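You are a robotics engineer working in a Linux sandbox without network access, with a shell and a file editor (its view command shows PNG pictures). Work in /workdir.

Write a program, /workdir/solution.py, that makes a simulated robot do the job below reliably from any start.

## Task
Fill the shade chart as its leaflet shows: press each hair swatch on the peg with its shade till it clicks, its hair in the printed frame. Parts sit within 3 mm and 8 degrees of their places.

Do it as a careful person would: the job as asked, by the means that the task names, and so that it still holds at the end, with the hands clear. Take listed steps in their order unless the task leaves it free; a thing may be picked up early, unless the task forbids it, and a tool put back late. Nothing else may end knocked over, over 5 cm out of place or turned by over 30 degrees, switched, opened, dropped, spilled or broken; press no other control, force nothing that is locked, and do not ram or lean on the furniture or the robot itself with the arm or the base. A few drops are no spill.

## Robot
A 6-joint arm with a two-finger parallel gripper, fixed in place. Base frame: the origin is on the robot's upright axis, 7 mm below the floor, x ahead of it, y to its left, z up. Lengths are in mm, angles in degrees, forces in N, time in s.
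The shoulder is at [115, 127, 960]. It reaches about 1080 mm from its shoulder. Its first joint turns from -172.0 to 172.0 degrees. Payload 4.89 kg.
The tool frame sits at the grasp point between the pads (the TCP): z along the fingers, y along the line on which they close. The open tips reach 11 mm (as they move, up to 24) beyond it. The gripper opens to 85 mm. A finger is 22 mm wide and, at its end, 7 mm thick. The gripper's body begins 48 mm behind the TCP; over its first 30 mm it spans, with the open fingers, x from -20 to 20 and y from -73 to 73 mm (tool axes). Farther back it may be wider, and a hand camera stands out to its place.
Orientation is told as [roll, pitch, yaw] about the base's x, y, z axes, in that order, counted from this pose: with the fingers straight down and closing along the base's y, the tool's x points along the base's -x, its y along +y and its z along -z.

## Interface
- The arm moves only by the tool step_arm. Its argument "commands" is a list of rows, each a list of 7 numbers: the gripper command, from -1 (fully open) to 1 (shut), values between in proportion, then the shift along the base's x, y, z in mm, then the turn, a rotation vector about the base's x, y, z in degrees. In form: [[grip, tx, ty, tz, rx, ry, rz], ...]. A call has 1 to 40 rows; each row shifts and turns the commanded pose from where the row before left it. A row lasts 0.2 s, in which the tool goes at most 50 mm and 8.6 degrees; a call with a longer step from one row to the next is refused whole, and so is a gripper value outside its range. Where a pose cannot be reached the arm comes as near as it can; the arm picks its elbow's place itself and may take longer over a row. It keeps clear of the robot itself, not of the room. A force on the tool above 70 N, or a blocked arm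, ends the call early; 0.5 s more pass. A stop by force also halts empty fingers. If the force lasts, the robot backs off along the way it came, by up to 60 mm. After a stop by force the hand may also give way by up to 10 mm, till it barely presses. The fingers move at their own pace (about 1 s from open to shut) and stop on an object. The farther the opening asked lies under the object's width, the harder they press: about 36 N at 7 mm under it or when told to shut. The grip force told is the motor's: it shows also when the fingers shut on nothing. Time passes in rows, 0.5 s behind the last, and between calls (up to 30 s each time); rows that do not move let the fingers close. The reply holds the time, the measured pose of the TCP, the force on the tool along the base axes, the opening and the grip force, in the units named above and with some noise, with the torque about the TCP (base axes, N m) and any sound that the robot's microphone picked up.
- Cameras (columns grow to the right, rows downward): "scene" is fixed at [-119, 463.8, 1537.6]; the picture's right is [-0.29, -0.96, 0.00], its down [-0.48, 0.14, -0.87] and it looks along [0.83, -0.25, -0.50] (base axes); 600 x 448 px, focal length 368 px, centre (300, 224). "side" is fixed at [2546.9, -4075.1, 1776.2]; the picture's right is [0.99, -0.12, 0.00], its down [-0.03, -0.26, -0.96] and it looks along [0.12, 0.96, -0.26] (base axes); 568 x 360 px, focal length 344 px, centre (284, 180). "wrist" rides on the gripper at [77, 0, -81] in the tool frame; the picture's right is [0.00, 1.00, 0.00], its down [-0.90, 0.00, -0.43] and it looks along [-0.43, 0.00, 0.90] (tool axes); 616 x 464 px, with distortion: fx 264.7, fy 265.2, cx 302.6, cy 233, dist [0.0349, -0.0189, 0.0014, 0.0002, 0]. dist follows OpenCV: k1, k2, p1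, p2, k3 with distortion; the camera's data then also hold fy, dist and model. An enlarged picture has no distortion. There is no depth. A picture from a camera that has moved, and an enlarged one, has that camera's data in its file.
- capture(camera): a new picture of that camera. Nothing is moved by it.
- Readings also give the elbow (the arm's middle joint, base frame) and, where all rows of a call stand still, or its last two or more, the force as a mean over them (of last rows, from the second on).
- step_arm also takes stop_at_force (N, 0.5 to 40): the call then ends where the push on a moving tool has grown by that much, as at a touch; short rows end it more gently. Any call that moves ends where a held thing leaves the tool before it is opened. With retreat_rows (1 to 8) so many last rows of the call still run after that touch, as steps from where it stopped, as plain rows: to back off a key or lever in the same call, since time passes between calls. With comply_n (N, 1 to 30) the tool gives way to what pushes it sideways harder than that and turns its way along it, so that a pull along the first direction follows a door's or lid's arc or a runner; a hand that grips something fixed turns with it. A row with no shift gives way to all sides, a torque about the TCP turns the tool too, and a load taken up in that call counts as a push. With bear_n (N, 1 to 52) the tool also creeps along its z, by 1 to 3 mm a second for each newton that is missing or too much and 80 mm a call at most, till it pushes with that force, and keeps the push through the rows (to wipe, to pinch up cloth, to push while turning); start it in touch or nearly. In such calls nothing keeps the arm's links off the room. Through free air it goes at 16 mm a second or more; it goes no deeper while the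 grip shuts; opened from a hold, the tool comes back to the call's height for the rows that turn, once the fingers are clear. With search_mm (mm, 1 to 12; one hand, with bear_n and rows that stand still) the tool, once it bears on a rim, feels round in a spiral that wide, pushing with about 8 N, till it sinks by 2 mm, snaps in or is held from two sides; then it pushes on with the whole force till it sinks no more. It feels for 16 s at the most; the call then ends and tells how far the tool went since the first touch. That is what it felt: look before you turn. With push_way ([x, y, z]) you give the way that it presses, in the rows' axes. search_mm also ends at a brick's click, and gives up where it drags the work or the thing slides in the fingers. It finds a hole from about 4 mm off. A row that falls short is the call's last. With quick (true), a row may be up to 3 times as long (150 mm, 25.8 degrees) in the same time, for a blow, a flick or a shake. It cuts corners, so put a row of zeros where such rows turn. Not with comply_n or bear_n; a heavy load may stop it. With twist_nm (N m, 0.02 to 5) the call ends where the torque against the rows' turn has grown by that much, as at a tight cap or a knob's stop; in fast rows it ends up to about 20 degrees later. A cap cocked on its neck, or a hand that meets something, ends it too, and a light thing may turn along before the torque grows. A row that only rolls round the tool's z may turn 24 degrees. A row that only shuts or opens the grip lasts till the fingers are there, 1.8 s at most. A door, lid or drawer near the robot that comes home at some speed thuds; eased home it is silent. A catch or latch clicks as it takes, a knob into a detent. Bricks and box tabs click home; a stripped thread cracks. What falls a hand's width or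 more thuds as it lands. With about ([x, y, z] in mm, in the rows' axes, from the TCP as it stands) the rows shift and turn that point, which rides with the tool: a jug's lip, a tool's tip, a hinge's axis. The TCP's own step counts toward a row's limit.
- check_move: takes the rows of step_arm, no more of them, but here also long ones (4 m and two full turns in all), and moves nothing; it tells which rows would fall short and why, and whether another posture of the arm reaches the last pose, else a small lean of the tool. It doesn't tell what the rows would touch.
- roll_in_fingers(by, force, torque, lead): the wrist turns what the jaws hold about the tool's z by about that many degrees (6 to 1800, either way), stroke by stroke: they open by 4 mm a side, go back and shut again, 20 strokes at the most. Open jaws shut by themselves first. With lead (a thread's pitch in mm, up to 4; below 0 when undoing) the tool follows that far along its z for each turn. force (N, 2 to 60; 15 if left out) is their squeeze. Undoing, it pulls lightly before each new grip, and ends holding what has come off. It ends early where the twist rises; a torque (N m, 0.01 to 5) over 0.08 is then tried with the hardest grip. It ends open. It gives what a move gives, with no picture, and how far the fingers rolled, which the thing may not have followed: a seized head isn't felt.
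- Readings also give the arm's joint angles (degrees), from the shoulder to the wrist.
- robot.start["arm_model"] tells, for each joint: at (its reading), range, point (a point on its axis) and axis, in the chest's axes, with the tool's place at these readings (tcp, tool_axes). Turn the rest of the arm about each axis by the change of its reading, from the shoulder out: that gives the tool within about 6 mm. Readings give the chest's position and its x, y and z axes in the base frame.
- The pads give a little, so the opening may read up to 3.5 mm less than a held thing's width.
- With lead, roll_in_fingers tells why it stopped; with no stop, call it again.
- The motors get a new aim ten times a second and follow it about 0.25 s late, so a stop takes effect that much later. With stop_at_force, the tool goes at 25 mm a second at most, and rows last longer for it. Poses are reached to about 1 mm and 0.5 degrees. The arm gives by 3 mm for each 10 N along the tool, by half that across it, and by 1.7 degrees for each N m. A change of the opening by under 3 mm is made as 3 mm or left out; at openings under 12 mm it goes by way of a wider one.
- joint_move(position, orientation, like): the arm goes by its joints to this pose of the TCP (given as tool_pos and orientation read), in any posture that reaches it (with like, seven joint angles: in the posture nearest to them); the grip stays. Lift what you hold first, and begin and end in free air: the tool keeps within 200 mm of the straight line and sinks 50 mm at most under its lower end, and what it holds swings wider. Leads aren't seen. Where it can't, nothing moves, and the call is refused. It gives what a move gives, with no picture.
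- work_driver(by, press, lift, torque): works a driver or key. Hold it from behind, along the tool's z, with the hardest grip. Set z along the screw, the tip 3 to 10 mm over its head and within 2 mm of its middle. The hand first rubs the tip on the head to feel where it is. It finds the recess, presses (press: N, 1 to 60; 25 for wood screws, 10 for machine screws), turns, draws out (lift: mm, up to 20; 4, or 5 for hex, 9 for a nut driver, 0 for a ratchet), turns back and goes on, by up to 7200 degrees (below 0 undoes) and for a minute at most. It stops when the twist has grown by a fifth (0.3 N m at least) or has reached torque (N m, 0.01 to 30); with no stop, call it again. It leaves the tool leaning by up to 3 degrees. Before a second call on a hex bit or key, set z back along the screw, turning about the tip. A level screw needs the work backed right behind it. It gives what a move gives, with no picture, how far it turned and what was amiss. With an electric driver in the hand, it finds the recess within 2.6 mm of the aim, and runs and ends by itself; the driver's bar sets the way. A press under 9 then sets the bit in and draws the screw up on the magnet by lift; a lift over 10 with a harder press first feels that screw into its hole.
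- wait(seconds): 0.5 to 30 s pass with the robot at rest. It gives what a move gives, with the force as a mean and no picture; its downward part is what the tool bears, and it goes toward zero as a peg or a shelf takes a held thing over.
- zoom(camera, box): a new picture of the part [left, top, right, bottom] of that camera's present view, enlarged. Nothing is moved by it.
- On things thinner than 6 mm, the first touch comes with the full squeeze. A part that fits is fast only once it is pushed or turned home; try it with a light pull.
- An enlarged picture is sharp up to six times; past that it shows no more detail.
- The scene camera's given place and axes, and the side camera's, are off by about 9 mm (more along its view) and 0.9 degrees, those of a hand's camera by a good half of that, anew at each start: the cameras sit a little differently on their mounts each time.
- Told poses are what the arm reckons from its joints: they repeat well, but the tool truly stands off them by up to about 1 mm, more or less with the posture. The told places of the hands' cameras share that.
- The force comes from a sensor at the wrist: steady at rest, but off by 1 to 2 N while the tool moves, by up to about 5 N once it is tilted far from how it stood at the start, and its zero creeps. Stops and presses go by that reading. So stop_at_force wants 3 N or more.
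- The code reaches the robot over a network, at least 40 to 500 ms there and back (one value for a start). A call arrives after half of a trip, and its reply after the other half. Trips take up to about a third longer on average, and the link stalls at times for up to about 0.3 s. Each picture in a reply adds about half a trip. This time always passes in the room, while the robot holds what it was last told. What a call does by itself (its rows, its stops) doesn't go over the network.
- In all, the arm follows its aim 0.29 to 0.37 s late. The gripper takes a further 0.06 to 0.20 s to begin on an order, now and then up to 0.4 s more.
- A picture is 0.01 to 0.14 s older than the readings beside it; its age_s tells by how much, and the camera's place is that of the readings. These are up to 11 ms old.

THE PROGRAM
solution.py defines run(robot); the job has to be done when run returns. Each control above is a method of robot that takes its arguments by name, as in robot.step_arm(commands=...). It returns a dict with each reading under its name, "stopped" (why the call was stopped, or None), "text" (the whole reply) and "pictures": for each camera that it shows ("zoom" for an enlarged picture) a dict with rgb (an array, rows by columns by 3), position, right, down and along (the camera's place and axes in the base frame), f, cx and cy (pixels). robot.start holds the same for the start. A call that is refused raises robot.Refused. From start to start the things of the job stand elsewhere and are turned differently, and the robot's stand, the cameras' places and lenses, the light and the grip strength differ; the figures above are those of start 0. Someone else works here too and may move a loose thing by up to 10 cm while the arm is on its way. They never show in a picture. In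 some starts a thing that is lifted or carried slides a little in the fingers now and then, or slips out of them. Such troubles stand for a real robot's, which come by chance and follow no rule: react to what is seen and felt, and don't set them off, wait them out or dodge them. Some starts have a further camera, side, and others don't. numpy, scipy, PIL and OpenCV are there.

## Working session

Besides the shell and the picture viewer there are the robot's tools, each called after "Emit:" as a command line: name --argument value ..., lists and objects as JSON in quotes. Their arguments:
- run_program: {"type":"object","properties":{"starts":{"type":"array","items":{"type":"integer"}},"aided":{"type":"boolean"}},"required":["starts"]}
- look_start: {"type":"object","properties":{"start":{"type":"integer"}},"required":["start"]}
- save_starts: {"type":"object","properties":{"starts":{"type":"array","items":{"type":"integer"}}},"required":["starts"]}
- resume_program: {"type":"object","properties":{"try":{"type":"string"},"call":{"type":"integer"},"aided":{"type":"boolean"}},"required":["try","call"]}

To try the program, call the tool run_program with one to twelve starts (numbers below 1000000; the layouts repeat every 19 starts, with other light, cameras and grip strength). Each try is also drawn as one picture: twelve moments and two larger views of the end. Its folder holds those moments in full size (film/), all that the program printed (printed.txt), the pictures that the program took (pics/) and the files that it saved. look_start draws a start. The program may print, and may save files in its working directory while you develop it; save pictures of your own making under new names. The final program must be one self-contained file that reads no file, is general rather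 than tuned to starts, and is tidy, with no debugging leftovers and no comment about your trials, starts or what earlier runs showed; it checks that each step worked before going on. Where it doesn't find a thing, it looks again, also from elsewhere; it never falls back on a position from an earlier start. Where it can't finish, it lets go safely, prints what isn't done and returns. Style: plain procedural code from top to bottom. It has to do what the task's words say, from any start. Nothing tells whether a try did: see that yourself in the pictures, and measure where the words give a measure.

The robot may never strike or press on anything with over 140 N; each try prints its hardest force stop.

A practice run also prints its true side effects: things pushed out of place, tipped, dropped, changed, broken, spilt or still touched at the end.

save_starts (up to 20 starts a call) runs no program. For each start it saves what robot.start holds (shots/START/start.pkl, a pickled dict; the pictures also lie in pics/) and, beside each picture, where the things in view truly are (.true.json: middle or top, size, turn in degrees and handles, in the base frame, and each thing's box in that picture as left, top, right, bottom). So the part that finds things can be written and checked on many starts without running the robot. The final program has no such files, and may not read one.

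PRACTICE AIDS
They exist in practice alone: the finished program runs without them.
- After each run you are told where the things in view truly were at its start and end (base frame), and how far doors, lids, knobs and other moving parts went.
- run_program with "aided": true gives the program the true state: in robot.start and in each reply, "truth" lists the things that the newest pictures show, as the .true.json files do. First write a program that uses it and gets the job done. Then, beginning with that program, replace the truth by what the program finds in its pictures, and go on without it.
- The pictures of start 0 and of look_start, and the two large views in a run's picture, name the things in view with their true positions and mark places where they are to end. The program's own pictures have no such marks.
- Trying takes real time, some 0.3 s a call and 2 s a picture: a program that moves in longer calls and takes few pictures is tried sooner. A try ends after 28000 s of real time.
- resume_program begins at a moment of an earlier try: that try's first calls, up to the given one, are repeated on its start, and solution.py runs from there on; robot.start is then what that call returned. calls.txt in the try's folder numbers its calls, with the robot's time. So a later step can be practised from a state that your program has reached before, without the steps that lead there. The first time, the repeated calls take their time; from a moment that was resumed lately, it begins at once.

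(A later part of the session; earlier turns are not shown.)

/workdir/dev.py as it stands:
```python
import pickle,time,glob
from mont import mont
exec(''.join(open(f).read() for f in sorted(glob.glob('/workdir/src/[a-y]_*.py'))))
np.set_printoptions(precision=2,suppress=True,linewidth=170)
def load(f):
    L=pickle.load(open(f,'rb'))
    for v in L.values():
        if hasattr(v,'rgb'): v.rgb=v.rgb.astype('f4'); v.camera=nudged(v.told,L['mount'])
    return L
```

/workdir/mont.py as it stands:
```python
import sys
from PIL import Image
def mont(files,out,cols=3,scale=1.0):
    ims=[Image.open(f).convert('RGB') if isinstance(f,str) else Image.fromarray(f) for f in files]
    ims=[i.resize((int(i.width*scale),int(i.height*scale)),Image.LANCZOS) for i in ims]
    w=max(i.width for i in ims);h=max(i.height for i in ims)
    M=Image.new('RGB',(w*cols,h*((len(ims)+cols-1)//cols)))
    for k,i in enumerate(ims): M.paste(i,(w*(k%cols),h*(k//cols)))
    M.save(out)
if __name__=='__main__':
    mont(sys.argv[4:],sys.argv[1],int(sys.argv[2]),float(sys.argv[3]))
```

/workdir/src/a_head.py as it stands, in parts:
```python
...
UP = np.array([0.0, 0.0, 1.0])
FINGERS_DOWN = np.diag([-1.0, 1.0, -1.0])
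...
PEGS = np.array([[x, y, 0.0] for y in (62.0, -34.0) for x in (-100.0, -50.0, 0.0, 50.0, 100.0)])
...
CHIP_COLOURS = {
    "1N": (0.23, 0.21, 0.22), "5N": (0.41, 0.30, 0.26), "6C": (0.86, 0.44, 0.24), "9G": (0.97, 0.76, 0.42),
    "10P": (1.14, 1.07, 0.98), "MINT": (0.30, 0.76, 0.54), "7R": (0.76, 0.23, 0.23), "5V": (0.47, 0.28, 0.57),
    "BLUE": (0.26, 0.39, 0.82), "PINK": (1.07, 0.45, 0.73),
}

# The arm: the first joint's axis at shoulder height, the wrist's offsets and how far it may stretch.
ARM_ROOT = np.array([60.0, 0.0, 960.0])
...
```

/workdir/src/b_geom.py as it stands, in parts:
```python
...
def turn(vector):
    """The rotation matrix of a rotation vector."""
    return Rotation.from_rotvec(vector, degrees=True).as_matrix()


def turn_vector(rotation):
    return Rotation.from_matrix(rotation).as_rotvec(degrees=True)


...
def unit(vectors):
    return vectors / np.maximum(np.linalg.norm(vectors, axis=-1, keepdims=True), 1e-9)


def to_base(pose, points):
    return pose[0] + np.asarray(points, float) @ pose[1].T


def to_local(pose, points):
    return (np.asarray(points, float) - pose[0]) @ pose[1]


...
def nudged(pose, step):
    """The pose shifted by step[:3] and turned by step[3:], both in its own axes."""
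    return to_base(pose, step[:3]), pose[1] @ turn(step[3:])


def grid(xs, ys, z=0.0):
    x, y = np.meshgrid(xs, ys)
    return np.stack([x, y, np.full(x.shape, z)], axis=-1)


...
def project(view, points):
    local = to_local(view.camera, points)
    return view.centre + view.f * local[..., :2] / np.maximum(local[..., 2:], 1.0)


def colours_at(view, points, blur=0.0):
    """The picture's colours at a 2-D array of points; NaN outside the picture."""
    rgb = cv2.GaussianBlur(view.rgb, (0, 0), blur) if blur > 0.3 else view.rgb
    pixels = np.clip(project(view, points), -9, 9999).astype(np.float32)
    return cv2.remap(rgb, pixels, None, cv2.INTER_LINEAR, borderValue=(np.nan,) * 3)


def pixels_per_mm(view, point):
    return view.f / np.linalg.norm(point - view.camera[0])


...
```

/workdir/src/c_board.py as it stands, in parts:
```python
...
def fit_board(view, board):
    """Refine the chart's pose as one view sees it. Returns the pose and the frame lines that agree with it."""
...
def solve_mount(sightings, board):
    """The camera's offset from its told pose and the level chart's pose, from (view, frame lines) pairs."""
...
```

Emit:
run_program --starts '[0,2,5,7]' --aided true

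```text
start 0: the program ran to its end; ended at 261 s after 170 calls; force stops 0; side effects: none; picture: runs/011_start0/film.png
truly, at the start (base frame, mm): shade chart board middle [725.0, 353.0, 758.0], turned -40.0 degrees; hair swatch middle [795.0, 98.0, 756.0], turned 171.0 degrees; hair swatch middle [528.0, 402.0, 756.0], turned -20.0 degrees; hair swatch middle [845.0, 183.0, 756.0], turned -68.0 degrees; hair swatch middle [438.0, 359.0, 756.0], turned -20.0 degrees; hair swatch middle [917.0, 102.0, 756.0], turned 109.0 degrees; hair swatch middle [668.0, 159.0, 756.0], turned -107.0 degrees; hair swatch middle [606.0, 508.0, 756.0], turned -11.0 degrees; hair swatch middle [671.0, 648.0, 756.0], turned -9.0 degrees; hair swatch middle [953.0, 252.0, 756.0], turned 91.0 degrees; hair swatch middle [573.0, 597.0, 756.0], turned 89.0 degrees
truly, at the end (base frame, mm): shade chart board middle [724.0, 351.0, 758.0], turned -40.0 degrees; hair swatch middle [672.0, 443.0, 770.0], turned -40.0 degrees; hair swatch middle [710.0, 411.0, 770.0], turned -40.0 degrees; hair swatch middle [748.0, 379.0, 770.0], turned -39.0 degrees; hair swatch middle [786.0, 347.0, 770.0], turned -40.0 degrees; hair swatch middle [824.0, 315.0, 770.0], turned -40.0 degrees; hair swatch middle [610.0, 370.0, 770.0], turned -40.0 degrees; hair swatch middle [648.0, 338.0, 770.0], turned -40.0 degrees; hair swatch middle [671.0, 648.0, 756.0], turned -9.0 degrees; hair swatch middle [953.0, 252.0, 756.0], turned 91.0 degrees; hair swatch middle [763.0, 241.0, 770.0], turned -40.0 degrees; shade chart leaflet middle [901.0, 509.0, 880.0], turned -38.0 degrees

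start 2: the program ran to its end; ended at 294 s after 190 calls; force stops 0; side effects: none; picture: runs/011_start2/film.png
truly, at the start (base frame, mm): shade chart board middle [331.0, 675.0, 742.0], turned 2.0 degrees; hair swatch middle [723.0, 647.0, 740.0], turned 179.0 degrees; hair swatch middle [116.0, 807.0, 740.0], turned 27.0 degrees; hair swatch middle [331.0, 491.0, 740.0], turned -72.0 degrees; hair swatch middle [101.0, 520.0, 740.0], turned -128.0 degrees; hair swatch middle [571.0, 649.0, 740.0], turned 85.0 degrees; hair swatch middle [506.0, 500.0, 740.0], turned 56.0 degrees; hair swatch middle [76.0, 673.0, 740.0], turned -95.0 degrees; hair swatch middle [166.0, 606.0, 740.0], turned -4.0 degrees; hair swatch middle [631.0, 567.0, 740.0], turned 68.0 degrees; hair swatch middle [221.0, 478.0, 740.0], turned -19.0 degrees
truly, at the end (base frame, mm): shade chart board middle [330.0, 674.0, 742.0], turned 2.0 degrees; hair swatch middle [279.0, 709.0, 754.0], turned 1.0 degrees; hair swatch middle [328.0, 710.0, 754.0], turned 1.0 degrees; hair swatch middle [379.0, 712.0, 754.0], turned 2.0 degrees; hair swatch middle [429.0, 713.0, 754.0], turned 1.0 degrees; hair swatch middle [232.0, 612.0, 754.0], turned 2.0 degrees; hair swatch middle [281.0, 613.0, 754.0], turned 1.0 degrees; hair swatch middle [331.0, 614.0, 754.0], turned 1.0 degrees; hair swatch middle [381.0, 616.0, 754.0], turned 1.0 degrees; hair swatch middle [431.0, 617.0, 754.0], turned 1.0 degrees; shade chart leaflet middle [395.0, 930.0, 864.0], turned 3.0 degrees

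start 5: the program ran to its end; ended at 273 s after 170 calls; force stops 0; side effects: none; picture: runs/011_start5/film.png
truly, at the start (base frame, mm): shade chart board middle [635.0, 361.0, 751.0], turned -42.0 degrees; hair swatch middle [674.0, 133.0, 749.0], turned -53.0 degrees; hair swatch middle [452.0, 539.0, 749.0], turned 136.0 degrees; hair swatch middle [756.0, 65.0, 749.0], turned -162.0 degrees; hair swatch middle [596.0, 161.0, 749.0], turned -20.0 degrees; hair swatch middle [919.0, 235.0, 749.0], turned 152.0 degrees; hair swatch middle [741.0, 187.0, 749.0], turned -159.0 degrees; hair swatch middle [392.0, 318.0, 749.0], turned 48.0 degrees; hair swatch middle [402.0, 443.0, 749.0], turned -100.0 degrees; hair swatch middle [518.0, 218.0, 749.0], turned -6.0 degrees; hair swatch middle [546.0, 578.0, 749.0], turned -95.0 degrees
truly, at the end (base frame, mm): shade chart board middle [634.0, 358.0, 751.0], turned -42.0 degrees; hair swatch middle [584.0, 452.0, 763.0], turned -42.0 degrees; hair swatch middle [452.0, 539.0, 749.0], turned 136.0 degrees; hair swatch middle [658.0, 385.0, 763.0], turned -42.0 degrees; hair swatch middle [695.0, 352.0, 763.0], turned -42.0 degrees; hair swatch middle [919.0, 235.0, 749.0], turned 152.0 degrees; hair swatch middle [520.0, 381.0, 763.0], turned -41.0 degrees; hair swatch middle [557.0, 347.0, 763.0], turned -42.0 degrees; hair swatch middle [594.0, 314.0, 763.0], turned -42.0 degrees; hair swatch middle [631.0, 280.0, 763.0], turned -42.0 degrees; hair swatch middle [669.0, 247.0, 763.0], turned -42.0 degrees; shade chart leaflet middle [809.0, 537.0, 873.0], turned -43.0 degrees

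start 7: the program ran to its end; ended at 236 s after 170 calls; force stops 0; side effects: none; picture: runs/011_start7/film.png
truly, at the start (base frame, mm): shade chart board middle [623.0, 299.0, 758.0], turned -45.0 degrees; hair swatch middle [835.0, 205.0, 756.0], turned 51.0 degrees; hair swatch middle [496.0, 436.0, 756.0], turned -60.0 degrees; hair swatch middle [578.0, 61.0, 756.0], turned -119.0 degrees; hair swatch middle [384.0, 290.0, 756.0], turned -59.0 degrees; hair swatch middle [928.0, 167.0, 756.0], turned -1.0 degrees; hair swatch middle [809.0, 87.0, 756.0], turned 155.0 degrees; hair swatch middle [564.0, 599.0, 756.0], turned 67.0 degrees; hair swatch middle [428.0, 379.0, 756.0], turned -16.0 degrees; hair swatch middle [668.0, 82.0, 756.0], turned 90.0 degrees; hair swatch middle [456.0, 500.0, 756.0], turned -174.0 degrees
truly, at the end (base frame, mm): shade chart board middle [623.0, 298.0, 758.0], turned -44.0 degrees; hair swatch middle [577.0, 394.0, 770.0], turned -45.0 degrees; hair swatch middle [612.0, 359.0, 770.0], turned -45.0 degrees; hair swatch middle [649.0, 324.0, 770.0], turned -44.0 degrees; hair swatch middle [684.0, 289.0, 770.0], turned -44.0 degrees; hair swatch middle [928.0, 167.0, 756.0], turned -1.0 degrees; hair swatch middle [510.0, 325.0, 770.0], turned -44.0 degrees; hair swatch middle [545.0, 290.0, 770.0], turned -44.0 degrees; hair swatch middle [581.0, 255.0, 770.0], turned -45.0 degrees; hair swatch middle [668.0, 82.0, 756.0], turned 90.0 degrees; hair swatch middle [653.0, 185.0, 770.0], turned -44.0 degrees; shade chart leaflet middle [825.0, 441.0, 880.0], turned -46.0 degrees
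```

```bash
cd /workdir; head -30 runs/011_start0/out.txt | cut -c1-420; grep -h END runs/011*/out.txt | tr '\n' ' '
```

```text
SW 0 [795.0, 98.0, 756.0] [795.0, 98.0, 756.0]
    grasp0 [24.19 -0.82 16.66] 1 24.1
  lift 30.5 [791.3, 74.1, 817.9] [-0.3, 0.0, -99.2] [0.4, -0.9, -1.2] 24.1  
  carry 35.8 [687.9, 463.4, 817.5] [0.1, -0.3, 49.9] [0.5, -0.2, -0.5] 24.1  
    above0 [24.27 -1.08 16.34] 1 24.1
  search 41.9 [687.9, 464.0, 786.4] [0.1, 0.9, 49.9] [0.5, -0.4, 2.9] 24.1 stopped in row 10: it sank and bears again, or is held from two sides; the commanded pose is now the measured one ['the tool went since the first touch: [-0.1, 0.3, -5.3]', 'heard: snap', 'stopped in row 10: it sank and bears again, or is held from two sides; the commanded pose is now the measured one']
    [ 0.68 -0.12  1.03]
    pressed0 [24.51 -0.11 16.79] 0 24.1
  up 46.5 [688.1, 464.1, 835.6] [0.1, 0.9, 49.9] [0.3, -0.2, -1.2] 36.0  
   END [  0.14 -25.45   8.57] 0 0.0
SW 1 [528.0, 402.0, 756.0] [528.0, 402.0, 756.0]
    grasp1 [26.14  0.33 17.05] 2 24.1
  lift 58.9 [536.2, 424.8, 817.5] [0.1, 0.1, 70.2] [0.4, 0.3, -0.6] 24.1  
  carry 60.8 [727.4, 432.6, 818.7] [-0.4, -0.2, 49.9] [-0.3, 0.3, -0.8] 24.1  
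    above1 [25.88 -0.23 17.05] 2 24.1
  search 72.3 [726.9, 430.4, 786.7] [0.7, 0.1, 49.2] [-0.4, 1.5, 0.4] 24.1 stopped in row 10: it sank and bears again, or is held from two sides; the commanded pose is now the measured one ['the tool went since the first touch: [0.3, -2.3, -1.3]', 'heard: snap', 'stopped in row 10: it sank and bears again, or is held from two sides; the commanded pose is now the measured one']
    [ 1.39 -1.6   0.73]
    pressed1 [25.7  -0.09 16.75] 1 24.1
  up 76.7 [727.5, 430.1, 836.9] [0.9, -0.3, 49.1] [0.3, -0.1, -0.4] 36.0  
   END [  1.1  -27.11   8.57] 0 -1.0
SW 2 [845.0, 183.0, 756.0] [845.0, 183.0, 756.0]
    grasp2 [25.43  0.3  17.44] 2 24.1
  lift 89.5 [868.3, 192.3, 818.4] [0.0, 0.1, 22.1] [-0.3, -0.3, -0.9] 24.1  
  carry 92.5 [765.8, 399.6, 818.2] [0.3, -0.2, 49.7] [-0.2, -0.4, -0.4] 24.1  
    above2 [24.87  0.3  17.44] 2 24.1
  search 102.3 [764.2, 398.2, 787.4] [-0.3, 0.2, 51.0] [-0.9, -0.6, 2.6] 24.1 stopped in row 10: it sank and bears again, or is held from two sides; the commanded pose is now the measured one ['the tool went since the first touch: [0.3, -2.6, -7.4]', 'heard: snap', 'stopped in row 10: it sank and bears again, or is held from two sides; the commanded pose is now the measured one']
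    [ 2.12 -0.87  0.03]
    pressed2 [25.06  0.6  17.48] 0 24.1
  up 106.9 [764.7, 397.6, 836.7] [-0.3, 0.2, 51.0] [-0.1, 0.1, -0.5] 36.0  
   END [  0.78 -27.24   8.57] 0 1.0
   END [  0.14 -25.45   8.57] 0 0.0    END [  1.1  -27.11   8.57] 0 -1.0    END [  0.78 -27.24   8.57] 0 1.0    END [  1.22 -26.73   8.57] 0 0.0    END [  0.9  -26.85   8.57] 0 0.0    END [  0.77 -26.76   8.57] 0 0.0    END [  0.45 -26.89   8.57] 0 0.0    END [  0.9  -27.4    8.57] 0 0.0    END [ -0.8  -24.62   8.34] 0 -1.0    END [ -0.79 -24.81   8.34] 0 -1.0    END [ -0.79 -25.     8.34] 0 0.0    END [ -0.75 -24.2    8.34] 0 -1.0    END [ -0.13 -25.47   8.34] 0 0.0    END [ -1.09 -24.64   8.34] 0 -1.0    END [ -1.11 -25.83   8.34] 0 -1.0    END [ -1.07 -25.02   8.34] 0 -1.0    END [ -1.06 -25.22   8.34] 0 -1.0    END [  1.11 -26.28   9.03] 0 0.0    END [  0.27 -26.18   9.03] 0 0.0    END [  1.26 -26.21   9.03] 0 0.0    END [  1.37 -26.61   9.03] 0 1.0    END [  0.95 -26.56   9.03] 0 0.0    END [  1.28 -25.85   9.03] 0 0.0    END [  2.19 -27.29   9.03] 0 0.0    END [  1.77 -27.23   9.03] 0 0.0    END [  0.42 -27.06   8.87] 0 0.0    END [  0.63 -26.82   8.87] 0 0.0    END [  1.54 -27.28   8.87] 0 1.0    END [  0.33 -27.02   8.87] 0 1.0    END [  0.95 -27.24   8.87] 0 1.0    END [  0.45 -27.69   8.87] 0 0.0    END [  0.66 -27.45   8.87] 0 0.0    END [  1.07 -26.95   8.87] 0 1.0 
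```

```bash
cd /workdir; grep -h -o "heard: [a-z ,]*" runs/011*/out.txt | sort | uniq -c; grep -h -o "stopped in row [0-9]*: [^;']*" runs/011*/out.txt | sort | uniq -c; python3 - <<'E'
import re,glob,numpy as np
for f in sorted(glob.glob('runs/011*/out.txt')):
    t=open(f).read()
    for m in re.finditer(r'SW (\d) (\[.*?\]) (\[.*?\])',t):
        if m[2]!=m[3]: print(f,'moved',m[0])
    d={}
    for m in re.finditer(r'(grasp|above)(\d) \[(.*?)\] (\d+)',t): d[m[1],m[2]]=np.array([*map(float,m[3].split()),float(m[4])])
    for (a,k),v in d.items():
        if a=='grasp' and abs(d['above',k]-v).max()>1.1: print(f,k,v,d['above',k])
E
cat > t2.py <<'E'
from dev import *
ims=[]
L=load('runs/011_start0/log.pkl');L2=load('runs/011_start2/log.pkl')
for l,k in ((L,0),(L,4),(L2,7)):
    ims+=[l[f'{n}{k}'].rgb.astype('u1') for n in ('hover','grasp','above','pressed','after')]
mont(ims,'pics/a.png',5,.6)
E
python3 t2.py
```

```text
     33 heard: snap
     66 stopped in row 10: it sank and bears again, or is held from two sides
runs/011_start5/out.txt 7 [24.68  1.28 16.48  2.  ] [24.15  0.14 16.3   2.  ]
runs/011_start5/out.txt 9 [24.4   0.93 17.71  2.  ] [23.56 -0.76 18.    2.  ]
```

View /workdir/pics/a.png

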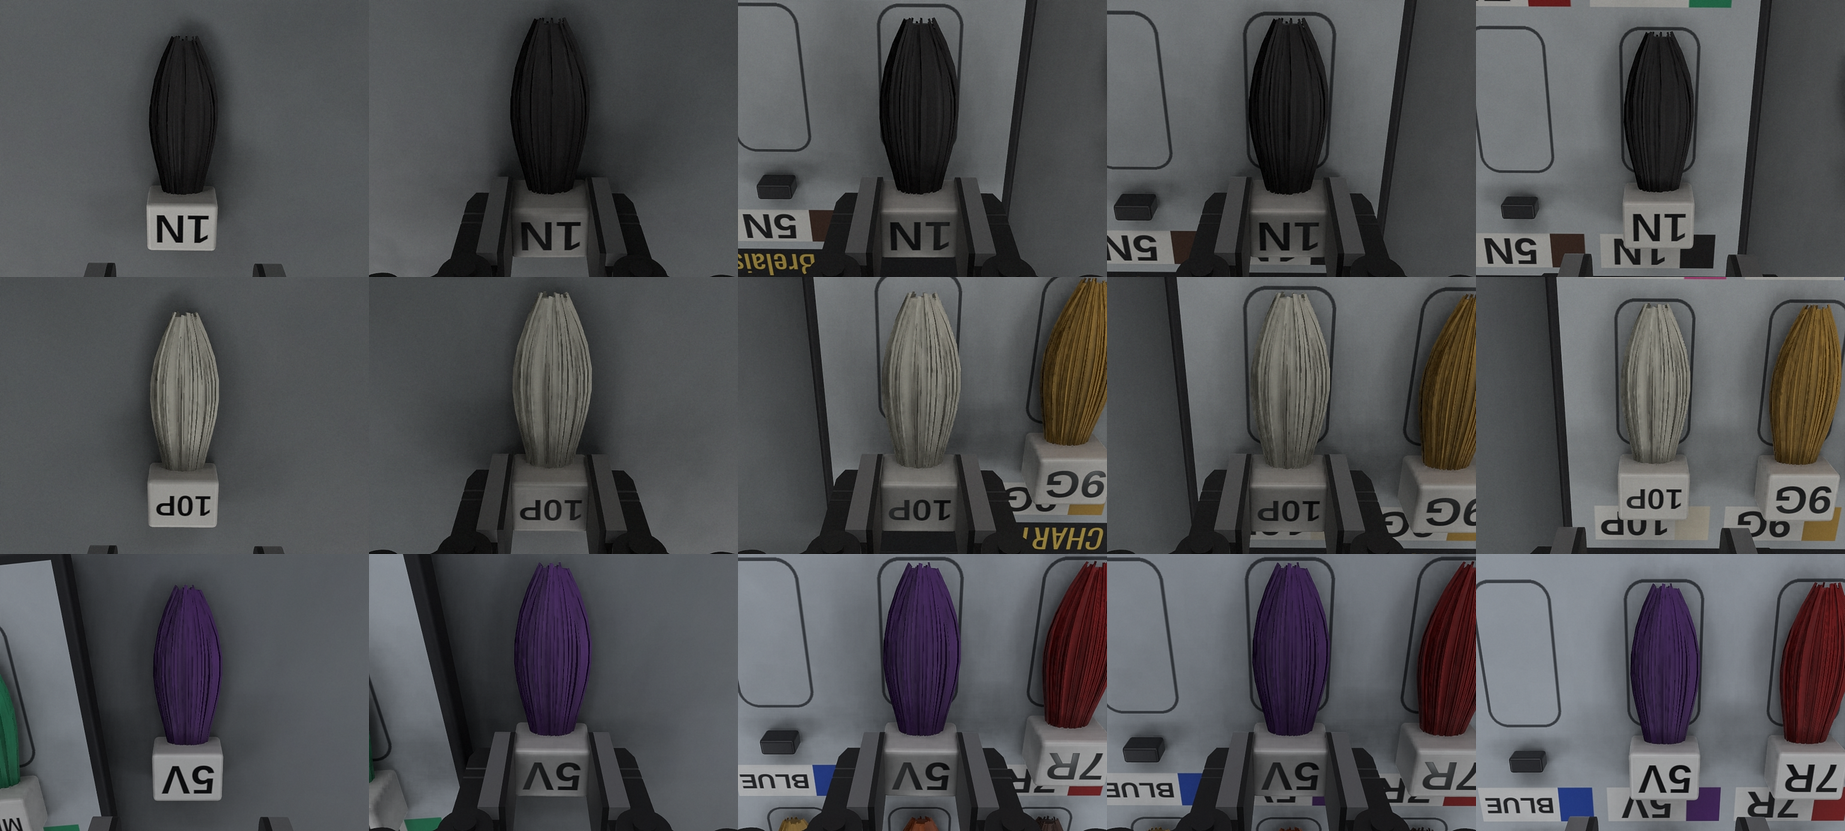

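```bash
cd /workdir; python3 - <<'E'
s=open('src/a_head.py').read()
s=s.replace('''# The arm:''','''# A swatch, seen from the middle of its block: the hair runs along -y, the code is on the +z face.
# A row of HAIR is a cross-section: y, half width, half thickness, z of its middle.
BLOCK_HALF = np.array([12.0, 10.0, 9.0])
BLOCK_ROUNDING = 1.2
HAIR = np.array([[-59.0, 3.0, 2.0, -3.0], [-52.0, 7.0, 4.0, -3.0], [-44.0, 10.0, 5.0, -3.0], [-36.0, 11.0, 5.8, -3.0],
                 [-27.0, 11.0, 5.8, -3.0], [-18.0, 9.0, 5.0, -3.0], [-10.0, 7.3, 4.5, -3.0]])

# The arm:''')
open('src/a_head.py','w').write(s)
E
cat > src/d_swatch.py <<'E'


# ---------------------------------------------------------------- the swatches

def hair_section(y):
    return [np.interp(y, HAIR[:, 0], HAIR[:, column]) for column in (1, 2, 3)]


def hair_surface(y, angle):
    width, thickness, middle = hair_section(y)
    return np.stack(np.broadcast_arrays(width * np.cos(angle), y, middle + thickness * np.sin(angle)), axis=-1)


def hair_outline(eye):
    """Points on the hair's outline as seen from eye, and the outward directions there."""
    y, angle = np.meshgrid(np.arange(-56.5, -11.0, 2.0), np.radians(np.arange(0, 360, 3)), indexing="ij")
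    points = hair_surface(y, angle)
    normals = unit(np.cross(hair_surface(y + 0.1, angle) - points, hair_surface(y, angle + 0.01) - points))
    facing = ((eye - points) * normals).sum(axis=-1) > 0
    rim = facing != np.roll(facing, 1, axis=1)
    tip = [[x, HAIR[0, 0], HAIR[0, 3]] for x in (-1.5, 0.0, 1.5)]
    return np.vstack([points[rim], tip]), np.vstack([normals[rim], [[0.0, -1.0, 0.0]] * 3])


def block_outline(eye):
    """Points on the block's outline as seen from eye, and the outward directions there."""
    points, normals = [], []
    for along, first, second in (np.roll(np.eye(3), k, axis=0) for k in range(3)):
        for a, b in ((first, second), (first, -second), (-first, second), (-first, -second)):
            edge = (a + b) * (BLOCK_HALF - BLOCK_ROUNDING)
            if ((eye - edge) @ a > 0) != ((eye - edge) @ b > 0):
                normal = unit(np.cross(along, eye - edge))
                normal *= np.sign(normal @ (a + b))
                points += [edge + BLOCK_ROUNDING * normal + t * along * BLOCK_HALF for t in np.linspace(-0.8, 0.8, 9)]
                normals += [normal] * 9
    return np.array(points), np.array(normals)


def inside_swatch(points):
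    width, thickness, middle = hair_section(points[..., 1])
    in_hair = np.hypot(points[..., 0] / width, (points[..., 2] - middle) / thickness) < 0.95
    in_block = (np.abs(points) < BLOCK_HALF - 0.6).all(axis=-1)
    return in_block | (in_hair & (points[..., 1] > HAIR[0, 0] + 1) & (points[..., 1] < 0))


def find_outline(view, swatch, within):
    """Look for the nearest clear edge across each visible point of a swatch's expected outline."""
    eye = to_local(swatch, view.camera[0])
    block, hair = block_outline(eye), hair_outline(eye)
    points, normals = np.vstack([block[0], hair[0]]), np.vstack([block[1], hair[1]])
    on_block = np.arange(len(points)) < len(block[0])
    sight = unit(eye - points)
    shows = ~inside_swatch(points[:, None] + sight[:, None] * np.arange(2.0, 60.0, 2.0)[:, None]).any(axis=1)
    normals = unit(normals - sight * (normals * sight).sum(axis=1, keepdims=True))
    points, normals, on_block = points[shows], normals[shows], on_block[shows]

    scale = pixels_per_mm(view, swatch[0])
    pixels = project(view, to_base(swatch, points))
    across = project(view, to_base(swatch, points + normals)) - pixels
    along = project(view, to_base(swatch, points + np.cross(normals, sight[shows]))) - pixels
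    step = max(0.4, within / 3, 1.5 / scale) / 5
    offsets = step * np.arange(-int(within / step) - 6, int(within / step) + 7)
    scans = pixels[:, None] + across[:, None] * offsets[:, None]
    rgb = np.mean([cv2.remap(view.rgb, (scans + t * along[:, None]).astype(np.float32), None, cv2.INTER_LINEAR,
                             borderValue=(np.nan,) * 3) for t in np.linspace(-0.8, 0.8, 7)], axis=0)
    grey = rgb.mean(axis=2, keepdims=True)
    tones = np.concatenate([grey, 3.0 * (rgb - grey)], axis=2)
    count = len(offsets) - 10
    change = sum(tones[:, k:k + count] - tones[:, 10 - k:10 - k + count] for k in (0, 1, 2, 2, 3, 3, 4, 4)) / 8
    contrast = np.nan_to_num(np.linalg.norm(change, axis=2) / (grey.mean(axis=1) + 20.0))
    before, here, after = contrast[:, :-2], contrast[:, 1:-1], contrast[:, 2:]
    # Edges that are dark on the block's side count for little: they are mostly its printed code.
    enough = np.where(on_block[:, None], np.where(change[:, 1:-1, 0] < 0, 0.1, 0.25), 0.6)
    merit = np.minimum(here, enough) * (1 - 0.5 * (offsets[6:-6] / within) ** 2) * (here >= np.maximum(before, after))
    pick = np.arange(len(points)), merit.argmax(axis=1)
    fraction = (after - before)[pick] / np.maximum(2 * (2 * here - before - after)[pick], 1e-6)
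    offset = offsets[6:-6][pick[1]] + step * np.clip(fraction, -0.5, 0.5)
    return SimpleNamespace(points=points, on_block=on_block, pixels=pixels + across * offset[:, None],
                           normals=unit(along)[:, ::-1] * (1, -1) / scale, weight=np.minimum(merit[pick] / 0.15, 1.0))


def outline_misfits(view, swatch, outline):
    return ((project(view, to_base(swatch, outline.points)) - outline.pixels) * outline.normals).sum(axis=1)


def fit_swatch(views, guess, stiffness, passes=(4.0, 3.0, 1.5, 0.8)):
    """Fit a swatch to its outline. Stiffness holds it to the guess, for each shift and turn in its own axes.

    Returns the pose and the share of the outline that was found, of the block or the hair, whichever is less.
    """
    step = np.zeros(6)
    for within in passes:
        outlines = [find_outline(view, nudged(guess, step), within) for view in views]
        weight = np.concatenate([outline.weight for outline in outlines])

        def misfits(x):
            pose = nudged(guess, x)
            return np.concatenate([outline_misfits(view, pose, outline) for view, outline in zip(views, outlines)])

        start = misfits(step)
        slopes = np.column_stack([(misfits(step + 0.01 * axis) - start) / 0.01 for axis in np.eye(6)])
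        start -= slopes @ step
        for _ in range(6):
            trust = weight / (1 + ((start + slopes @ step) * 4 / within) ** 2)
            step = np.linalg.solve((slopes.T * trust) @ slopes + np.diag(stiffness), -(slopes.T * trust) @ start)
    tolerance = max(0.6, 0.8 / pixels_per_mm(views[0], guess[0]))
    found = (np.abs(misfits(step)) < tolerance) & (weight > 0.3)
    on_block = np.concatenate([outline.on_block for outline in outlines])
    return nudged(guess, step), min(found[part].sum() / max(part.sum(), 10) for part in (on_block, ~on_block))
E
cat >> dev.py <<'E'
def tpose(s):
    R=turn(UP*s['yaw'])@turn([s['tilt'],0,0]); return np.array(s['centre'])+R[:,1]*24.5,R
def draw(v,P,gain=1.3,half=None):
    im=np.clip(v.rgb*gain,0,255).astype('u1').copy()
    o=find_outline(v,P,.8)
    for p,q,w in zip(project(v,to_base(P,o.points)),o.pixels,o.weight):
        cv2.circle(im,tuple(np.round(p*16).astype(int)),24,(0,255,0) if w>.3 else (255,0,0),-1,cv2.LINE_AA,4)
    return im
E
cat > t3.py <<'E'
from dev import *
import dev
D=[]
for s in (0,6,9,12,17):
    L=load(f'runs/010_start{s}/log.pkl')
    S=[(L[f'cal{k}'],fit_board(L[f'cal{k}'],L['board'])[1]) for k in range(6)]
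    m,b,e=solve_mount(S,L['board'])
    for v in L.values():
        if hasattr(v,'rgb'): v.camera=nudged(v.told,m)
    k=L['side']; T=[t for t in L['T'] if t['name']=='hair swatch'][k]
    if s==17 and k==1: T=dict(T,centre=[464,478,748],yaw=6)
    V=[L[f'side{j}'] for j in range(4)]
    P,sc=fit_swatch(V,tpose(T),[.01]*6); print(s,k,sc,to_local(tpose(T),P[0]),turn_vector(turn(UP*T['yaw']).T@P[1]),P[0][2]-b[0][2]+14)
    if sc>.5: D+=[[v,P] for v in V]
for s in (0,2,5,7):
    L=load(f'runs/011_start{s}/log.pkl')
    for k in (2,3,6): D.append([L[f'after{k}'],(to_base(L['board'],PEGS[k]+[1,-1,9]),L['board'][1])])
for it,w in enumerate((2,1.5,1,.8,.8)):
    for d in D: d[1]=fit_swatch([d[0]],d[1],[.3]*6,(2,w,w))[0]
    O=[find_outline(v,P,w) for v,P in D]
    H0=HAIR.copy();B0=BLOCK_HALF.copy()
    def f(x,full=False):
        r=[]
        dH=x[:21].reshape(7,3)
        for i,((v,P),o) in enumerate(zip(D,O)):
            p=o.points.copy(); h=~o.on_block; a,b,c=hair_section(p[h,1]); da,db,dc=[np.interp(p[h,1],H0[:,0],dH[:,j]) for j in range(3)]
            p[h,0]*=1+da/a; p[h,2]=(p[h,2]-c)*(1+db/b)+c+dc; p[p[:,1]==H0[0,0],1]+=x[24]
            core=np.clip(p[~h],-(B0-dev.BLOCK_ROUNDING),B0-dev.BLOCK_ROUNDING); n=unit(p[~h]-core); sg=np.sign(np.round(p[~h]-core,6))
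            p[~h]+=sg*x[21:24]+x[25]*(n-sg)
            r.append(o.weight*outline_misfits(v,nudged(P,x[26+6*i:32+6*i]),SimpleNamespace(**{**vars(o),'points':p})))
        return np.concatenate(r+[.1*x,[30*x[21]]])
    x=np.zeros(26+6*len(D)); r=f(x); J=np.column_stack([(f(x+.01*e)-r)/.01 for e in np.eye(len(x))])
    for _ in range(5):
        t=1/(1+((r+J@x)/.3)**2); x=np.linalg.solve((J.T*t)@J,-(J.T*t)@r)
    HAIR[:,1:]+=x[:21].reshape(7,3); BLOCK_HALF+=x[21:24]; HAIR[0,0]+=x[24]; dev.BLOCK_ROUNDING+=x[25]
    print(np.median(abs(r)),BLOCK_HALF,dev.BLOCK_ROUNDING)
print(HAIR)
mont([draw(v,fit_swatch([v],P,[.3]*6)[0]) for v,P in D[:3]+D[-1:]],'pics/a.png',4,.75)
E
python3 t3.py
```

```text
0 1 0.8186528497409327 [ 0.08 -0.48 -0.26] [ 1.85 -0.48  0.5 ] 8.898316525767314
6 4 0.7835051546391752 [ 0.44 -0.91 -0.65] [ 2.34  1.47 -0.41] 8.918579045196111
9 3 0.7692307692307693 [-0.46 -0.48 -0.37] [2.08 1.51 0.2 ] 8.853147738105008
12 3 0.8195876288659794 [-0.17  0.31 -0.57] [2.04 1.25 0.57] 8.827680901721124
17 1 0.0 [-0.59  0.06  1.03] [ 3.92 -0.67 -0.18] 9.562984045299117
0.1776365323675935 [11.98  9.24  9.01] 1.8150151177240441
0.076157643570789 [11.98  8.97  8.86] 1.3249076827039632
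0.054484260016023064 [11.98  8.96  8.87] 1.32531080503177
0.04923471976462396 [11.99  8.97  8.87] 1.3306045750300217
0.04675656431635231 [11.99  8.96  8.87] 1.3174321118647958
[[-60.05   4.71   2.13  -3.43]
 [-52.     8.27   3.69  -3.41]
 [-44.    10.58   4.92  -3.38]
 [-36.    11.56   5.65  -3.42]
 [-27.    10.94   5.75  -3.43]
 [-18.     9.02   5.25  -3.43]
 [-10.     7.29   4.46  -3.43]]
```

View /workdir/pics/a.png

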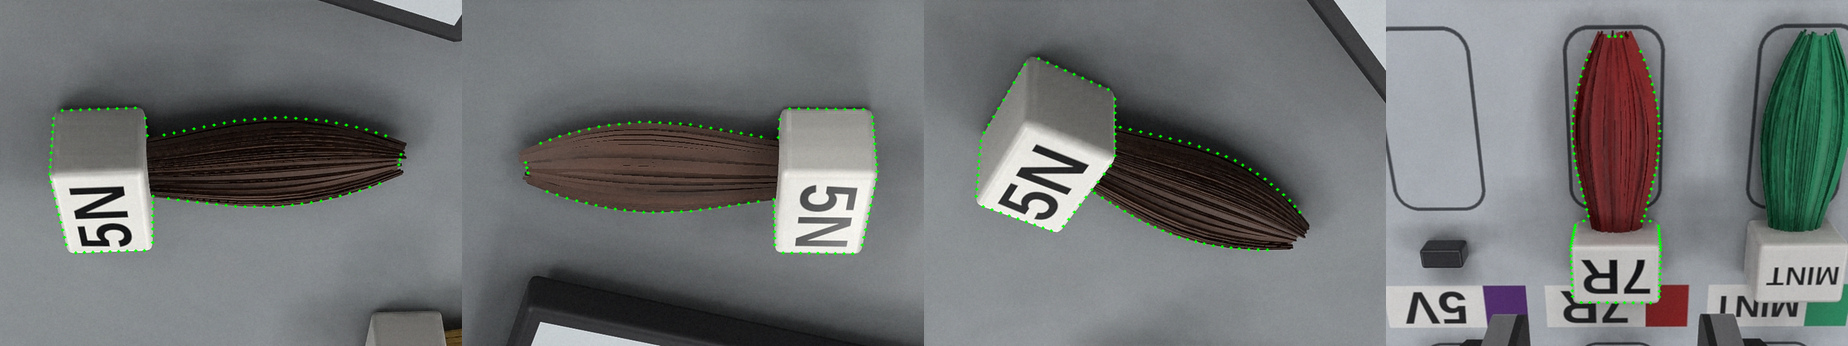

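```bash
cd /workdir; python3 - <<'E'
import re
s=open('src/a_head.py').read()
s=s.replace('[12.0, 10.0, 9.0]','[12.0, 9.0, 9.0]').replace('BLOCK_ROUNDING = 1.2','BLOCK_ROUNDING = 1.5')
s=re.sub(r'HAIR = np.array\(.*?\]\]\)','''HAIR = np.array([[-60.0, 4.7, 2.1], [-52.0, 8.3, 3.7], [-44.0, 10.6, 4.9], [-36.0, 11.55, 5.65],
                 [-27.0, 10.95, 5.75], [-18.0, 9.0, 5.25], [-9.0, 7.1, 4.35]])
HAIR_MIDDLE = np.array([0.0, -34.0, -3.4])''',s,flags=re.S).replace(', z of its middle','')
open('src/a_head.py','w').write(s)
s=open('src/d_swatch.py').read()
s=s.replace('for column in (1, 2, 3)','for column in (1, 2)').replace('width, thickness, middle =','width, thickness =').replace('middle + thickness','HAIR_MIDDLE[2] + thickness').replace('- middle) / thickness','- HAIR_MIDDLE[2]) / thickness')
s=s.replace('''    tip = [[x, HAIR[0, 0], HAIR[0, 3]] for x in (-1.5, 0.0, 1.5)]
    return np.vstack([points[rim], tip]), np.vstack([normals[rim], [[0.0, -1.0, 0.0]] * 3])
''','''    around = np.radians(np.arange(0, 360, 15))
    root = hair_surface(HAIR[-1, 0], around)
    root_normals = unit(np.cross(eye - root, hair_surface(HAIR[-1, 0], around + 0.01) - root))
    shows = facing[-1, ::5] & (unit(eye)[1] < -0.3)
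    return np.vstack([points[rim], root[shows]]), np.vstack([normals[rim], root_normals[shows]])
''').replace("Points on the hair's outline as seen from eye, and the outward directions there.","Points on the hair's outline and root as seen from eye, and the directions across the outline there.")
open('src/d_swatch.py','w').write(s)
E
sed -i 's/R\[:,1\]\*24.5/R[:,1]*25.5/' dev.py
cat > t3.py <<'E'
from dev import *
for s in (0,2,5,7):
    L=load(f'runs/011_start{s}/log.pkl'); R=[]
    for k in range(10):
        if f'grasp{k}' not in L: continue
        out=[]
        for n in ('grasp','above'):
            v=L[f'{n}{k}']; t=v.tool; g=L[f'grasp{k}'].tool
            rel=np.array([0,0,g[0][2]-L['board'][0][2]+5]),FINGERS_DOWN@turn([0,0,-90])@turn([2,0,0])
            G=to_base(t,rel[0]),t[1]@rel[1]
            P,sc=fit_swatch([v],nudged(G,[0,1.5,-2,5,0,0]),[.05,.01,.01,.003,3,1])
            out+=[*to_local(G,P[0]),turn_vector(G[1].T@P[1])[0],sc]
        R.append(out)
        if k==4: print('10P',np.array(out))
    R=np.array(R); print(R.mean(0),R.std(0),(R[:,5:]-R[:,:5]).std(0),R[:,[4,9]].min(0))
C=[[] for k in range(10)];Bk=[]
for s in (0,6,9,12,17):
    L=load(f'runs/010_start{s}/log.pkl'); T=[t for t in L['T'] if t['name']=='hair swatch']; sco=[]
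    for k,t in enumerate(T):
        for n in ('high',f'look{k}',f'hover{k}'):
            if n not in L or (s==17 and k==1 and n[1]=='o'): continue
            v=L[n]; P,sc=fit_swatch([v],tpose(t),[.01,.01,30,30,30,.003]); sco.append((n[:2],sc))
            h=np.median(colours_at(v,to_base(P,grid(np.arange(-5,6),np.arange(-48,-22),0))),(0,1))
            bg=np.nanmedian(colours_at(v,to_base(P,grid(np.arange(-50,51,4),np.arange(-80,30,4),-9))),(0,1))
            r=np.log((h+4)/(bg+4)); a=r[0]-r[1]; b=(r[0]+r[1]-2*r[2])/3**.5
            C[k].append([np.degrees(np.arctan2(b,a)),np.hypot(a,b),r.max()])
    print(s,len(T),[(n,np.round(np.percentile([c for m,c in sco if m==n],[0,20,50]),2)) for n in ('hi','lo','ho')])
for k,(n,c) in enumerate(CHIP_COLOURS.items()):
    r=np.log(np.array(c)+.03); a=r[0]-r[1]; b=(r[0]+r[1]-2*r[2])/3**.5
    print(n,np.array([np.degrees(np.arctan2(b,a)),np.hypot(a,b),r.max()]),*np.nanpercentile(C[k],[0,50,100],axis=0).T)
E
python3 t3.py
```

```text
10P [ 0.38  0.76 -0.72 -2.27  0.68  0.32  1.18 -0.4  -2.79  0.93]
[ 0.19  0.44  0.22 -0.53  0.74  0.04  0.65  0.27 -0.56  0.78] [0.25 0.45 0.46 1.18 0.1  0.3  0.48 0.45 1.23 0.09] [0.29 0.28 0.41 0.53 0.11] [0.6 0.6]
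10P [-0.54  1.56 -1.49  7.16  0.83  0.12  0.24 -0.55 -1.4   0.81]
[ 0.07  0.91 -1.06 -1.87  0.73  0.15  0.49 -0.61 -2.56  0.8 ] [0.33 0.96 2.41 5.24 0.09 0.46 0.51 1.21 3.63 0.09] [0.36 0.94 2.58 5.49 0.1 ] [0.6  0.57]
[-0.34  0.18 -0.42 -2.21  0.77 -0.55  0.26 -0.96 -2.46  0.71] [0.29 0.91 1.61 2.37 0.1  0.14 0.6  1.91 3.01 0.1 ] [0.23 0.45 0.47 0.8  0.15] [0.62 0.49]
[ 0.05  0.86 -0.69 -1.76  0.7   0.01  0.82 -0.06 -1.2   0.64] [0.21 1.09 2.02 3.84 0.08 0.18 0.41 0.53 1.48 0.09] [0.18 0.94 1.87 3.6  0.11] [0.6  0.49]
0 10 [('hi', array([0.26, 0.66, 0.85])), ('lo', array([0.96, 1.  , 1.  ])), ('ho', array([1., 1., 1.]))]
6 10 [('hi', array([0.  , 0.5 , 0.72])), ('lo', array([0.98, 0.98, 1.  ])), ('ho', array([0.96, 0.98, 1.  ]))]
9 10 [('hi', array([0.  , 0.42, 0.69])), ('lo', array([0.87, 0.95, 0.99])), ('ho', array([0.04, 1.  , 1.  ]))]
12 10 [('hi', array([0.52, 0.61, 0.72])), ('lo', array([0.95, 0.97, 1.  ])), ('ho', array([0.98, 0.99, 1.  ]))]
17 10 [('hi', array([0. , 0.7, 0.8])), ('lo', array([0.93, 0.98, 1.  ])), ('ho', array([0.98, 1.  , 1.  ]))]
1N [-0.66  0.08 -1.35] [-70.43  32.69  48.18] [0.   0.07 0.09] [-1.15 -0.98  0.03]
5N [47.62  0.43 -0.82] [46.47 48.76 50.47] [0.28 0.4  0.47] [-0.61 -0.52 -0.32]
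6C [57.67  1.19 -0.12] [53.5  56.66 58.28] [0.99 1.17 1.31] [-0.02  0.15  0.23]
9G [73.3   0.82  0.  ] [71.93 73.14 73.61] [0.83 0.89 0.97] [0.25 0.3  0.34]
10P [65.31  0.15  0.16] [69.68 73.1  75.53] [0.12 0.13 0.14] [0.14 0.35 0.43]
MINT [-171.72    0.88   -0.24] [-175.65 -174.07 -172.41] [0.74 0.87 0.95] [-0.16 -0.04  0.15]
7R [30.    1.28 -0.24] [29.7  30.57 31.05] [0.95 1.11 1.28] [-0.03  0.06  0.23]
5V [-45.5    0.68  -0.51] [-46.54 -45.96 -44.22] [0.58 0.64 0.74] [-0.36 -0.28 -0.06]
BLUE [-109.82    1.09   -0.16] [-109.59 -107.93 -106.97] [0.95 1.02 1.12] [-0.18 -0.01  0.08]
PINK [-3.58  0.83  0.1 ] [-3.53 -2.04 -1.22] [0.79 0.82 0.86] [0.21 0.43 0.56]
```

```bash
cd /workdir; cat > t4.py <<'E'
from dev import *
import sys
A=[]
for s in (0,2,5,7):
    L=load(f'runs/011_start{s}/log.pkl'); R=[]
    for k in range(10):
        if f'grasp{k}' not in L: continue
        for n in ('grasp','above'):
            v=L[f'{n}{k}']; t=v.tool; g=L[f'grasp{k}'].tool
            rel=np.array([-1,0,g[0][2]-L['board'][0][2]+5]),FINGERS_DOWN@turn([0,0,-90])@turn([2,0,0])
            G=to_base(t,rel[0]),t[1]@rel[1]
            P,sc=fit_swatch([v],nudged(G,[0,1.5,-2,5,0,0]),[.05,.01,.01,.003,3,1],(4,3,2,1.5,1,1,.6))
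            A.append((np.array([*to_local(G,P[0]),turn_vector(G[1].T@P[1])[0],sc]),v,P,(s,k,n)))
E=np.array([a[0] for a in A]); print(np.percentile(E,[0,10,50,90,100],axis=0))
A.sort(key=lambda a:-abs(a[0][3]))
for a in A[:3]: print(a[0],a[3])
mont([draw(a[1],a[2],2)[:,150:470] for a in A[:3]+A[-1:]],'pics/a.png',4,1.45)
E
python3 t4.py
```

```text
[[ -0.79  -2.28  -7.21 -13.09   0.49]
 [ -0.54  -1.4   -0.81  -3.35   0.66]
 [  0.01  -0.55   0.23  -0.59   0.83]
 [  0.41   0.16   0.84   0.82   0.91]
 [  0.69   2.11   1.24   6.99   1.  ]]
[ -0.07   1.95  -7.21 -13.09   0.79] (2, 2, 'grasp')
[ -0.25  -1.53  -3.   -10.54   0.66] (2, 7, 'above')
[ 0.01  2.11 -5.69 -9.85  0.91] (7, 2, 'grasp')
```

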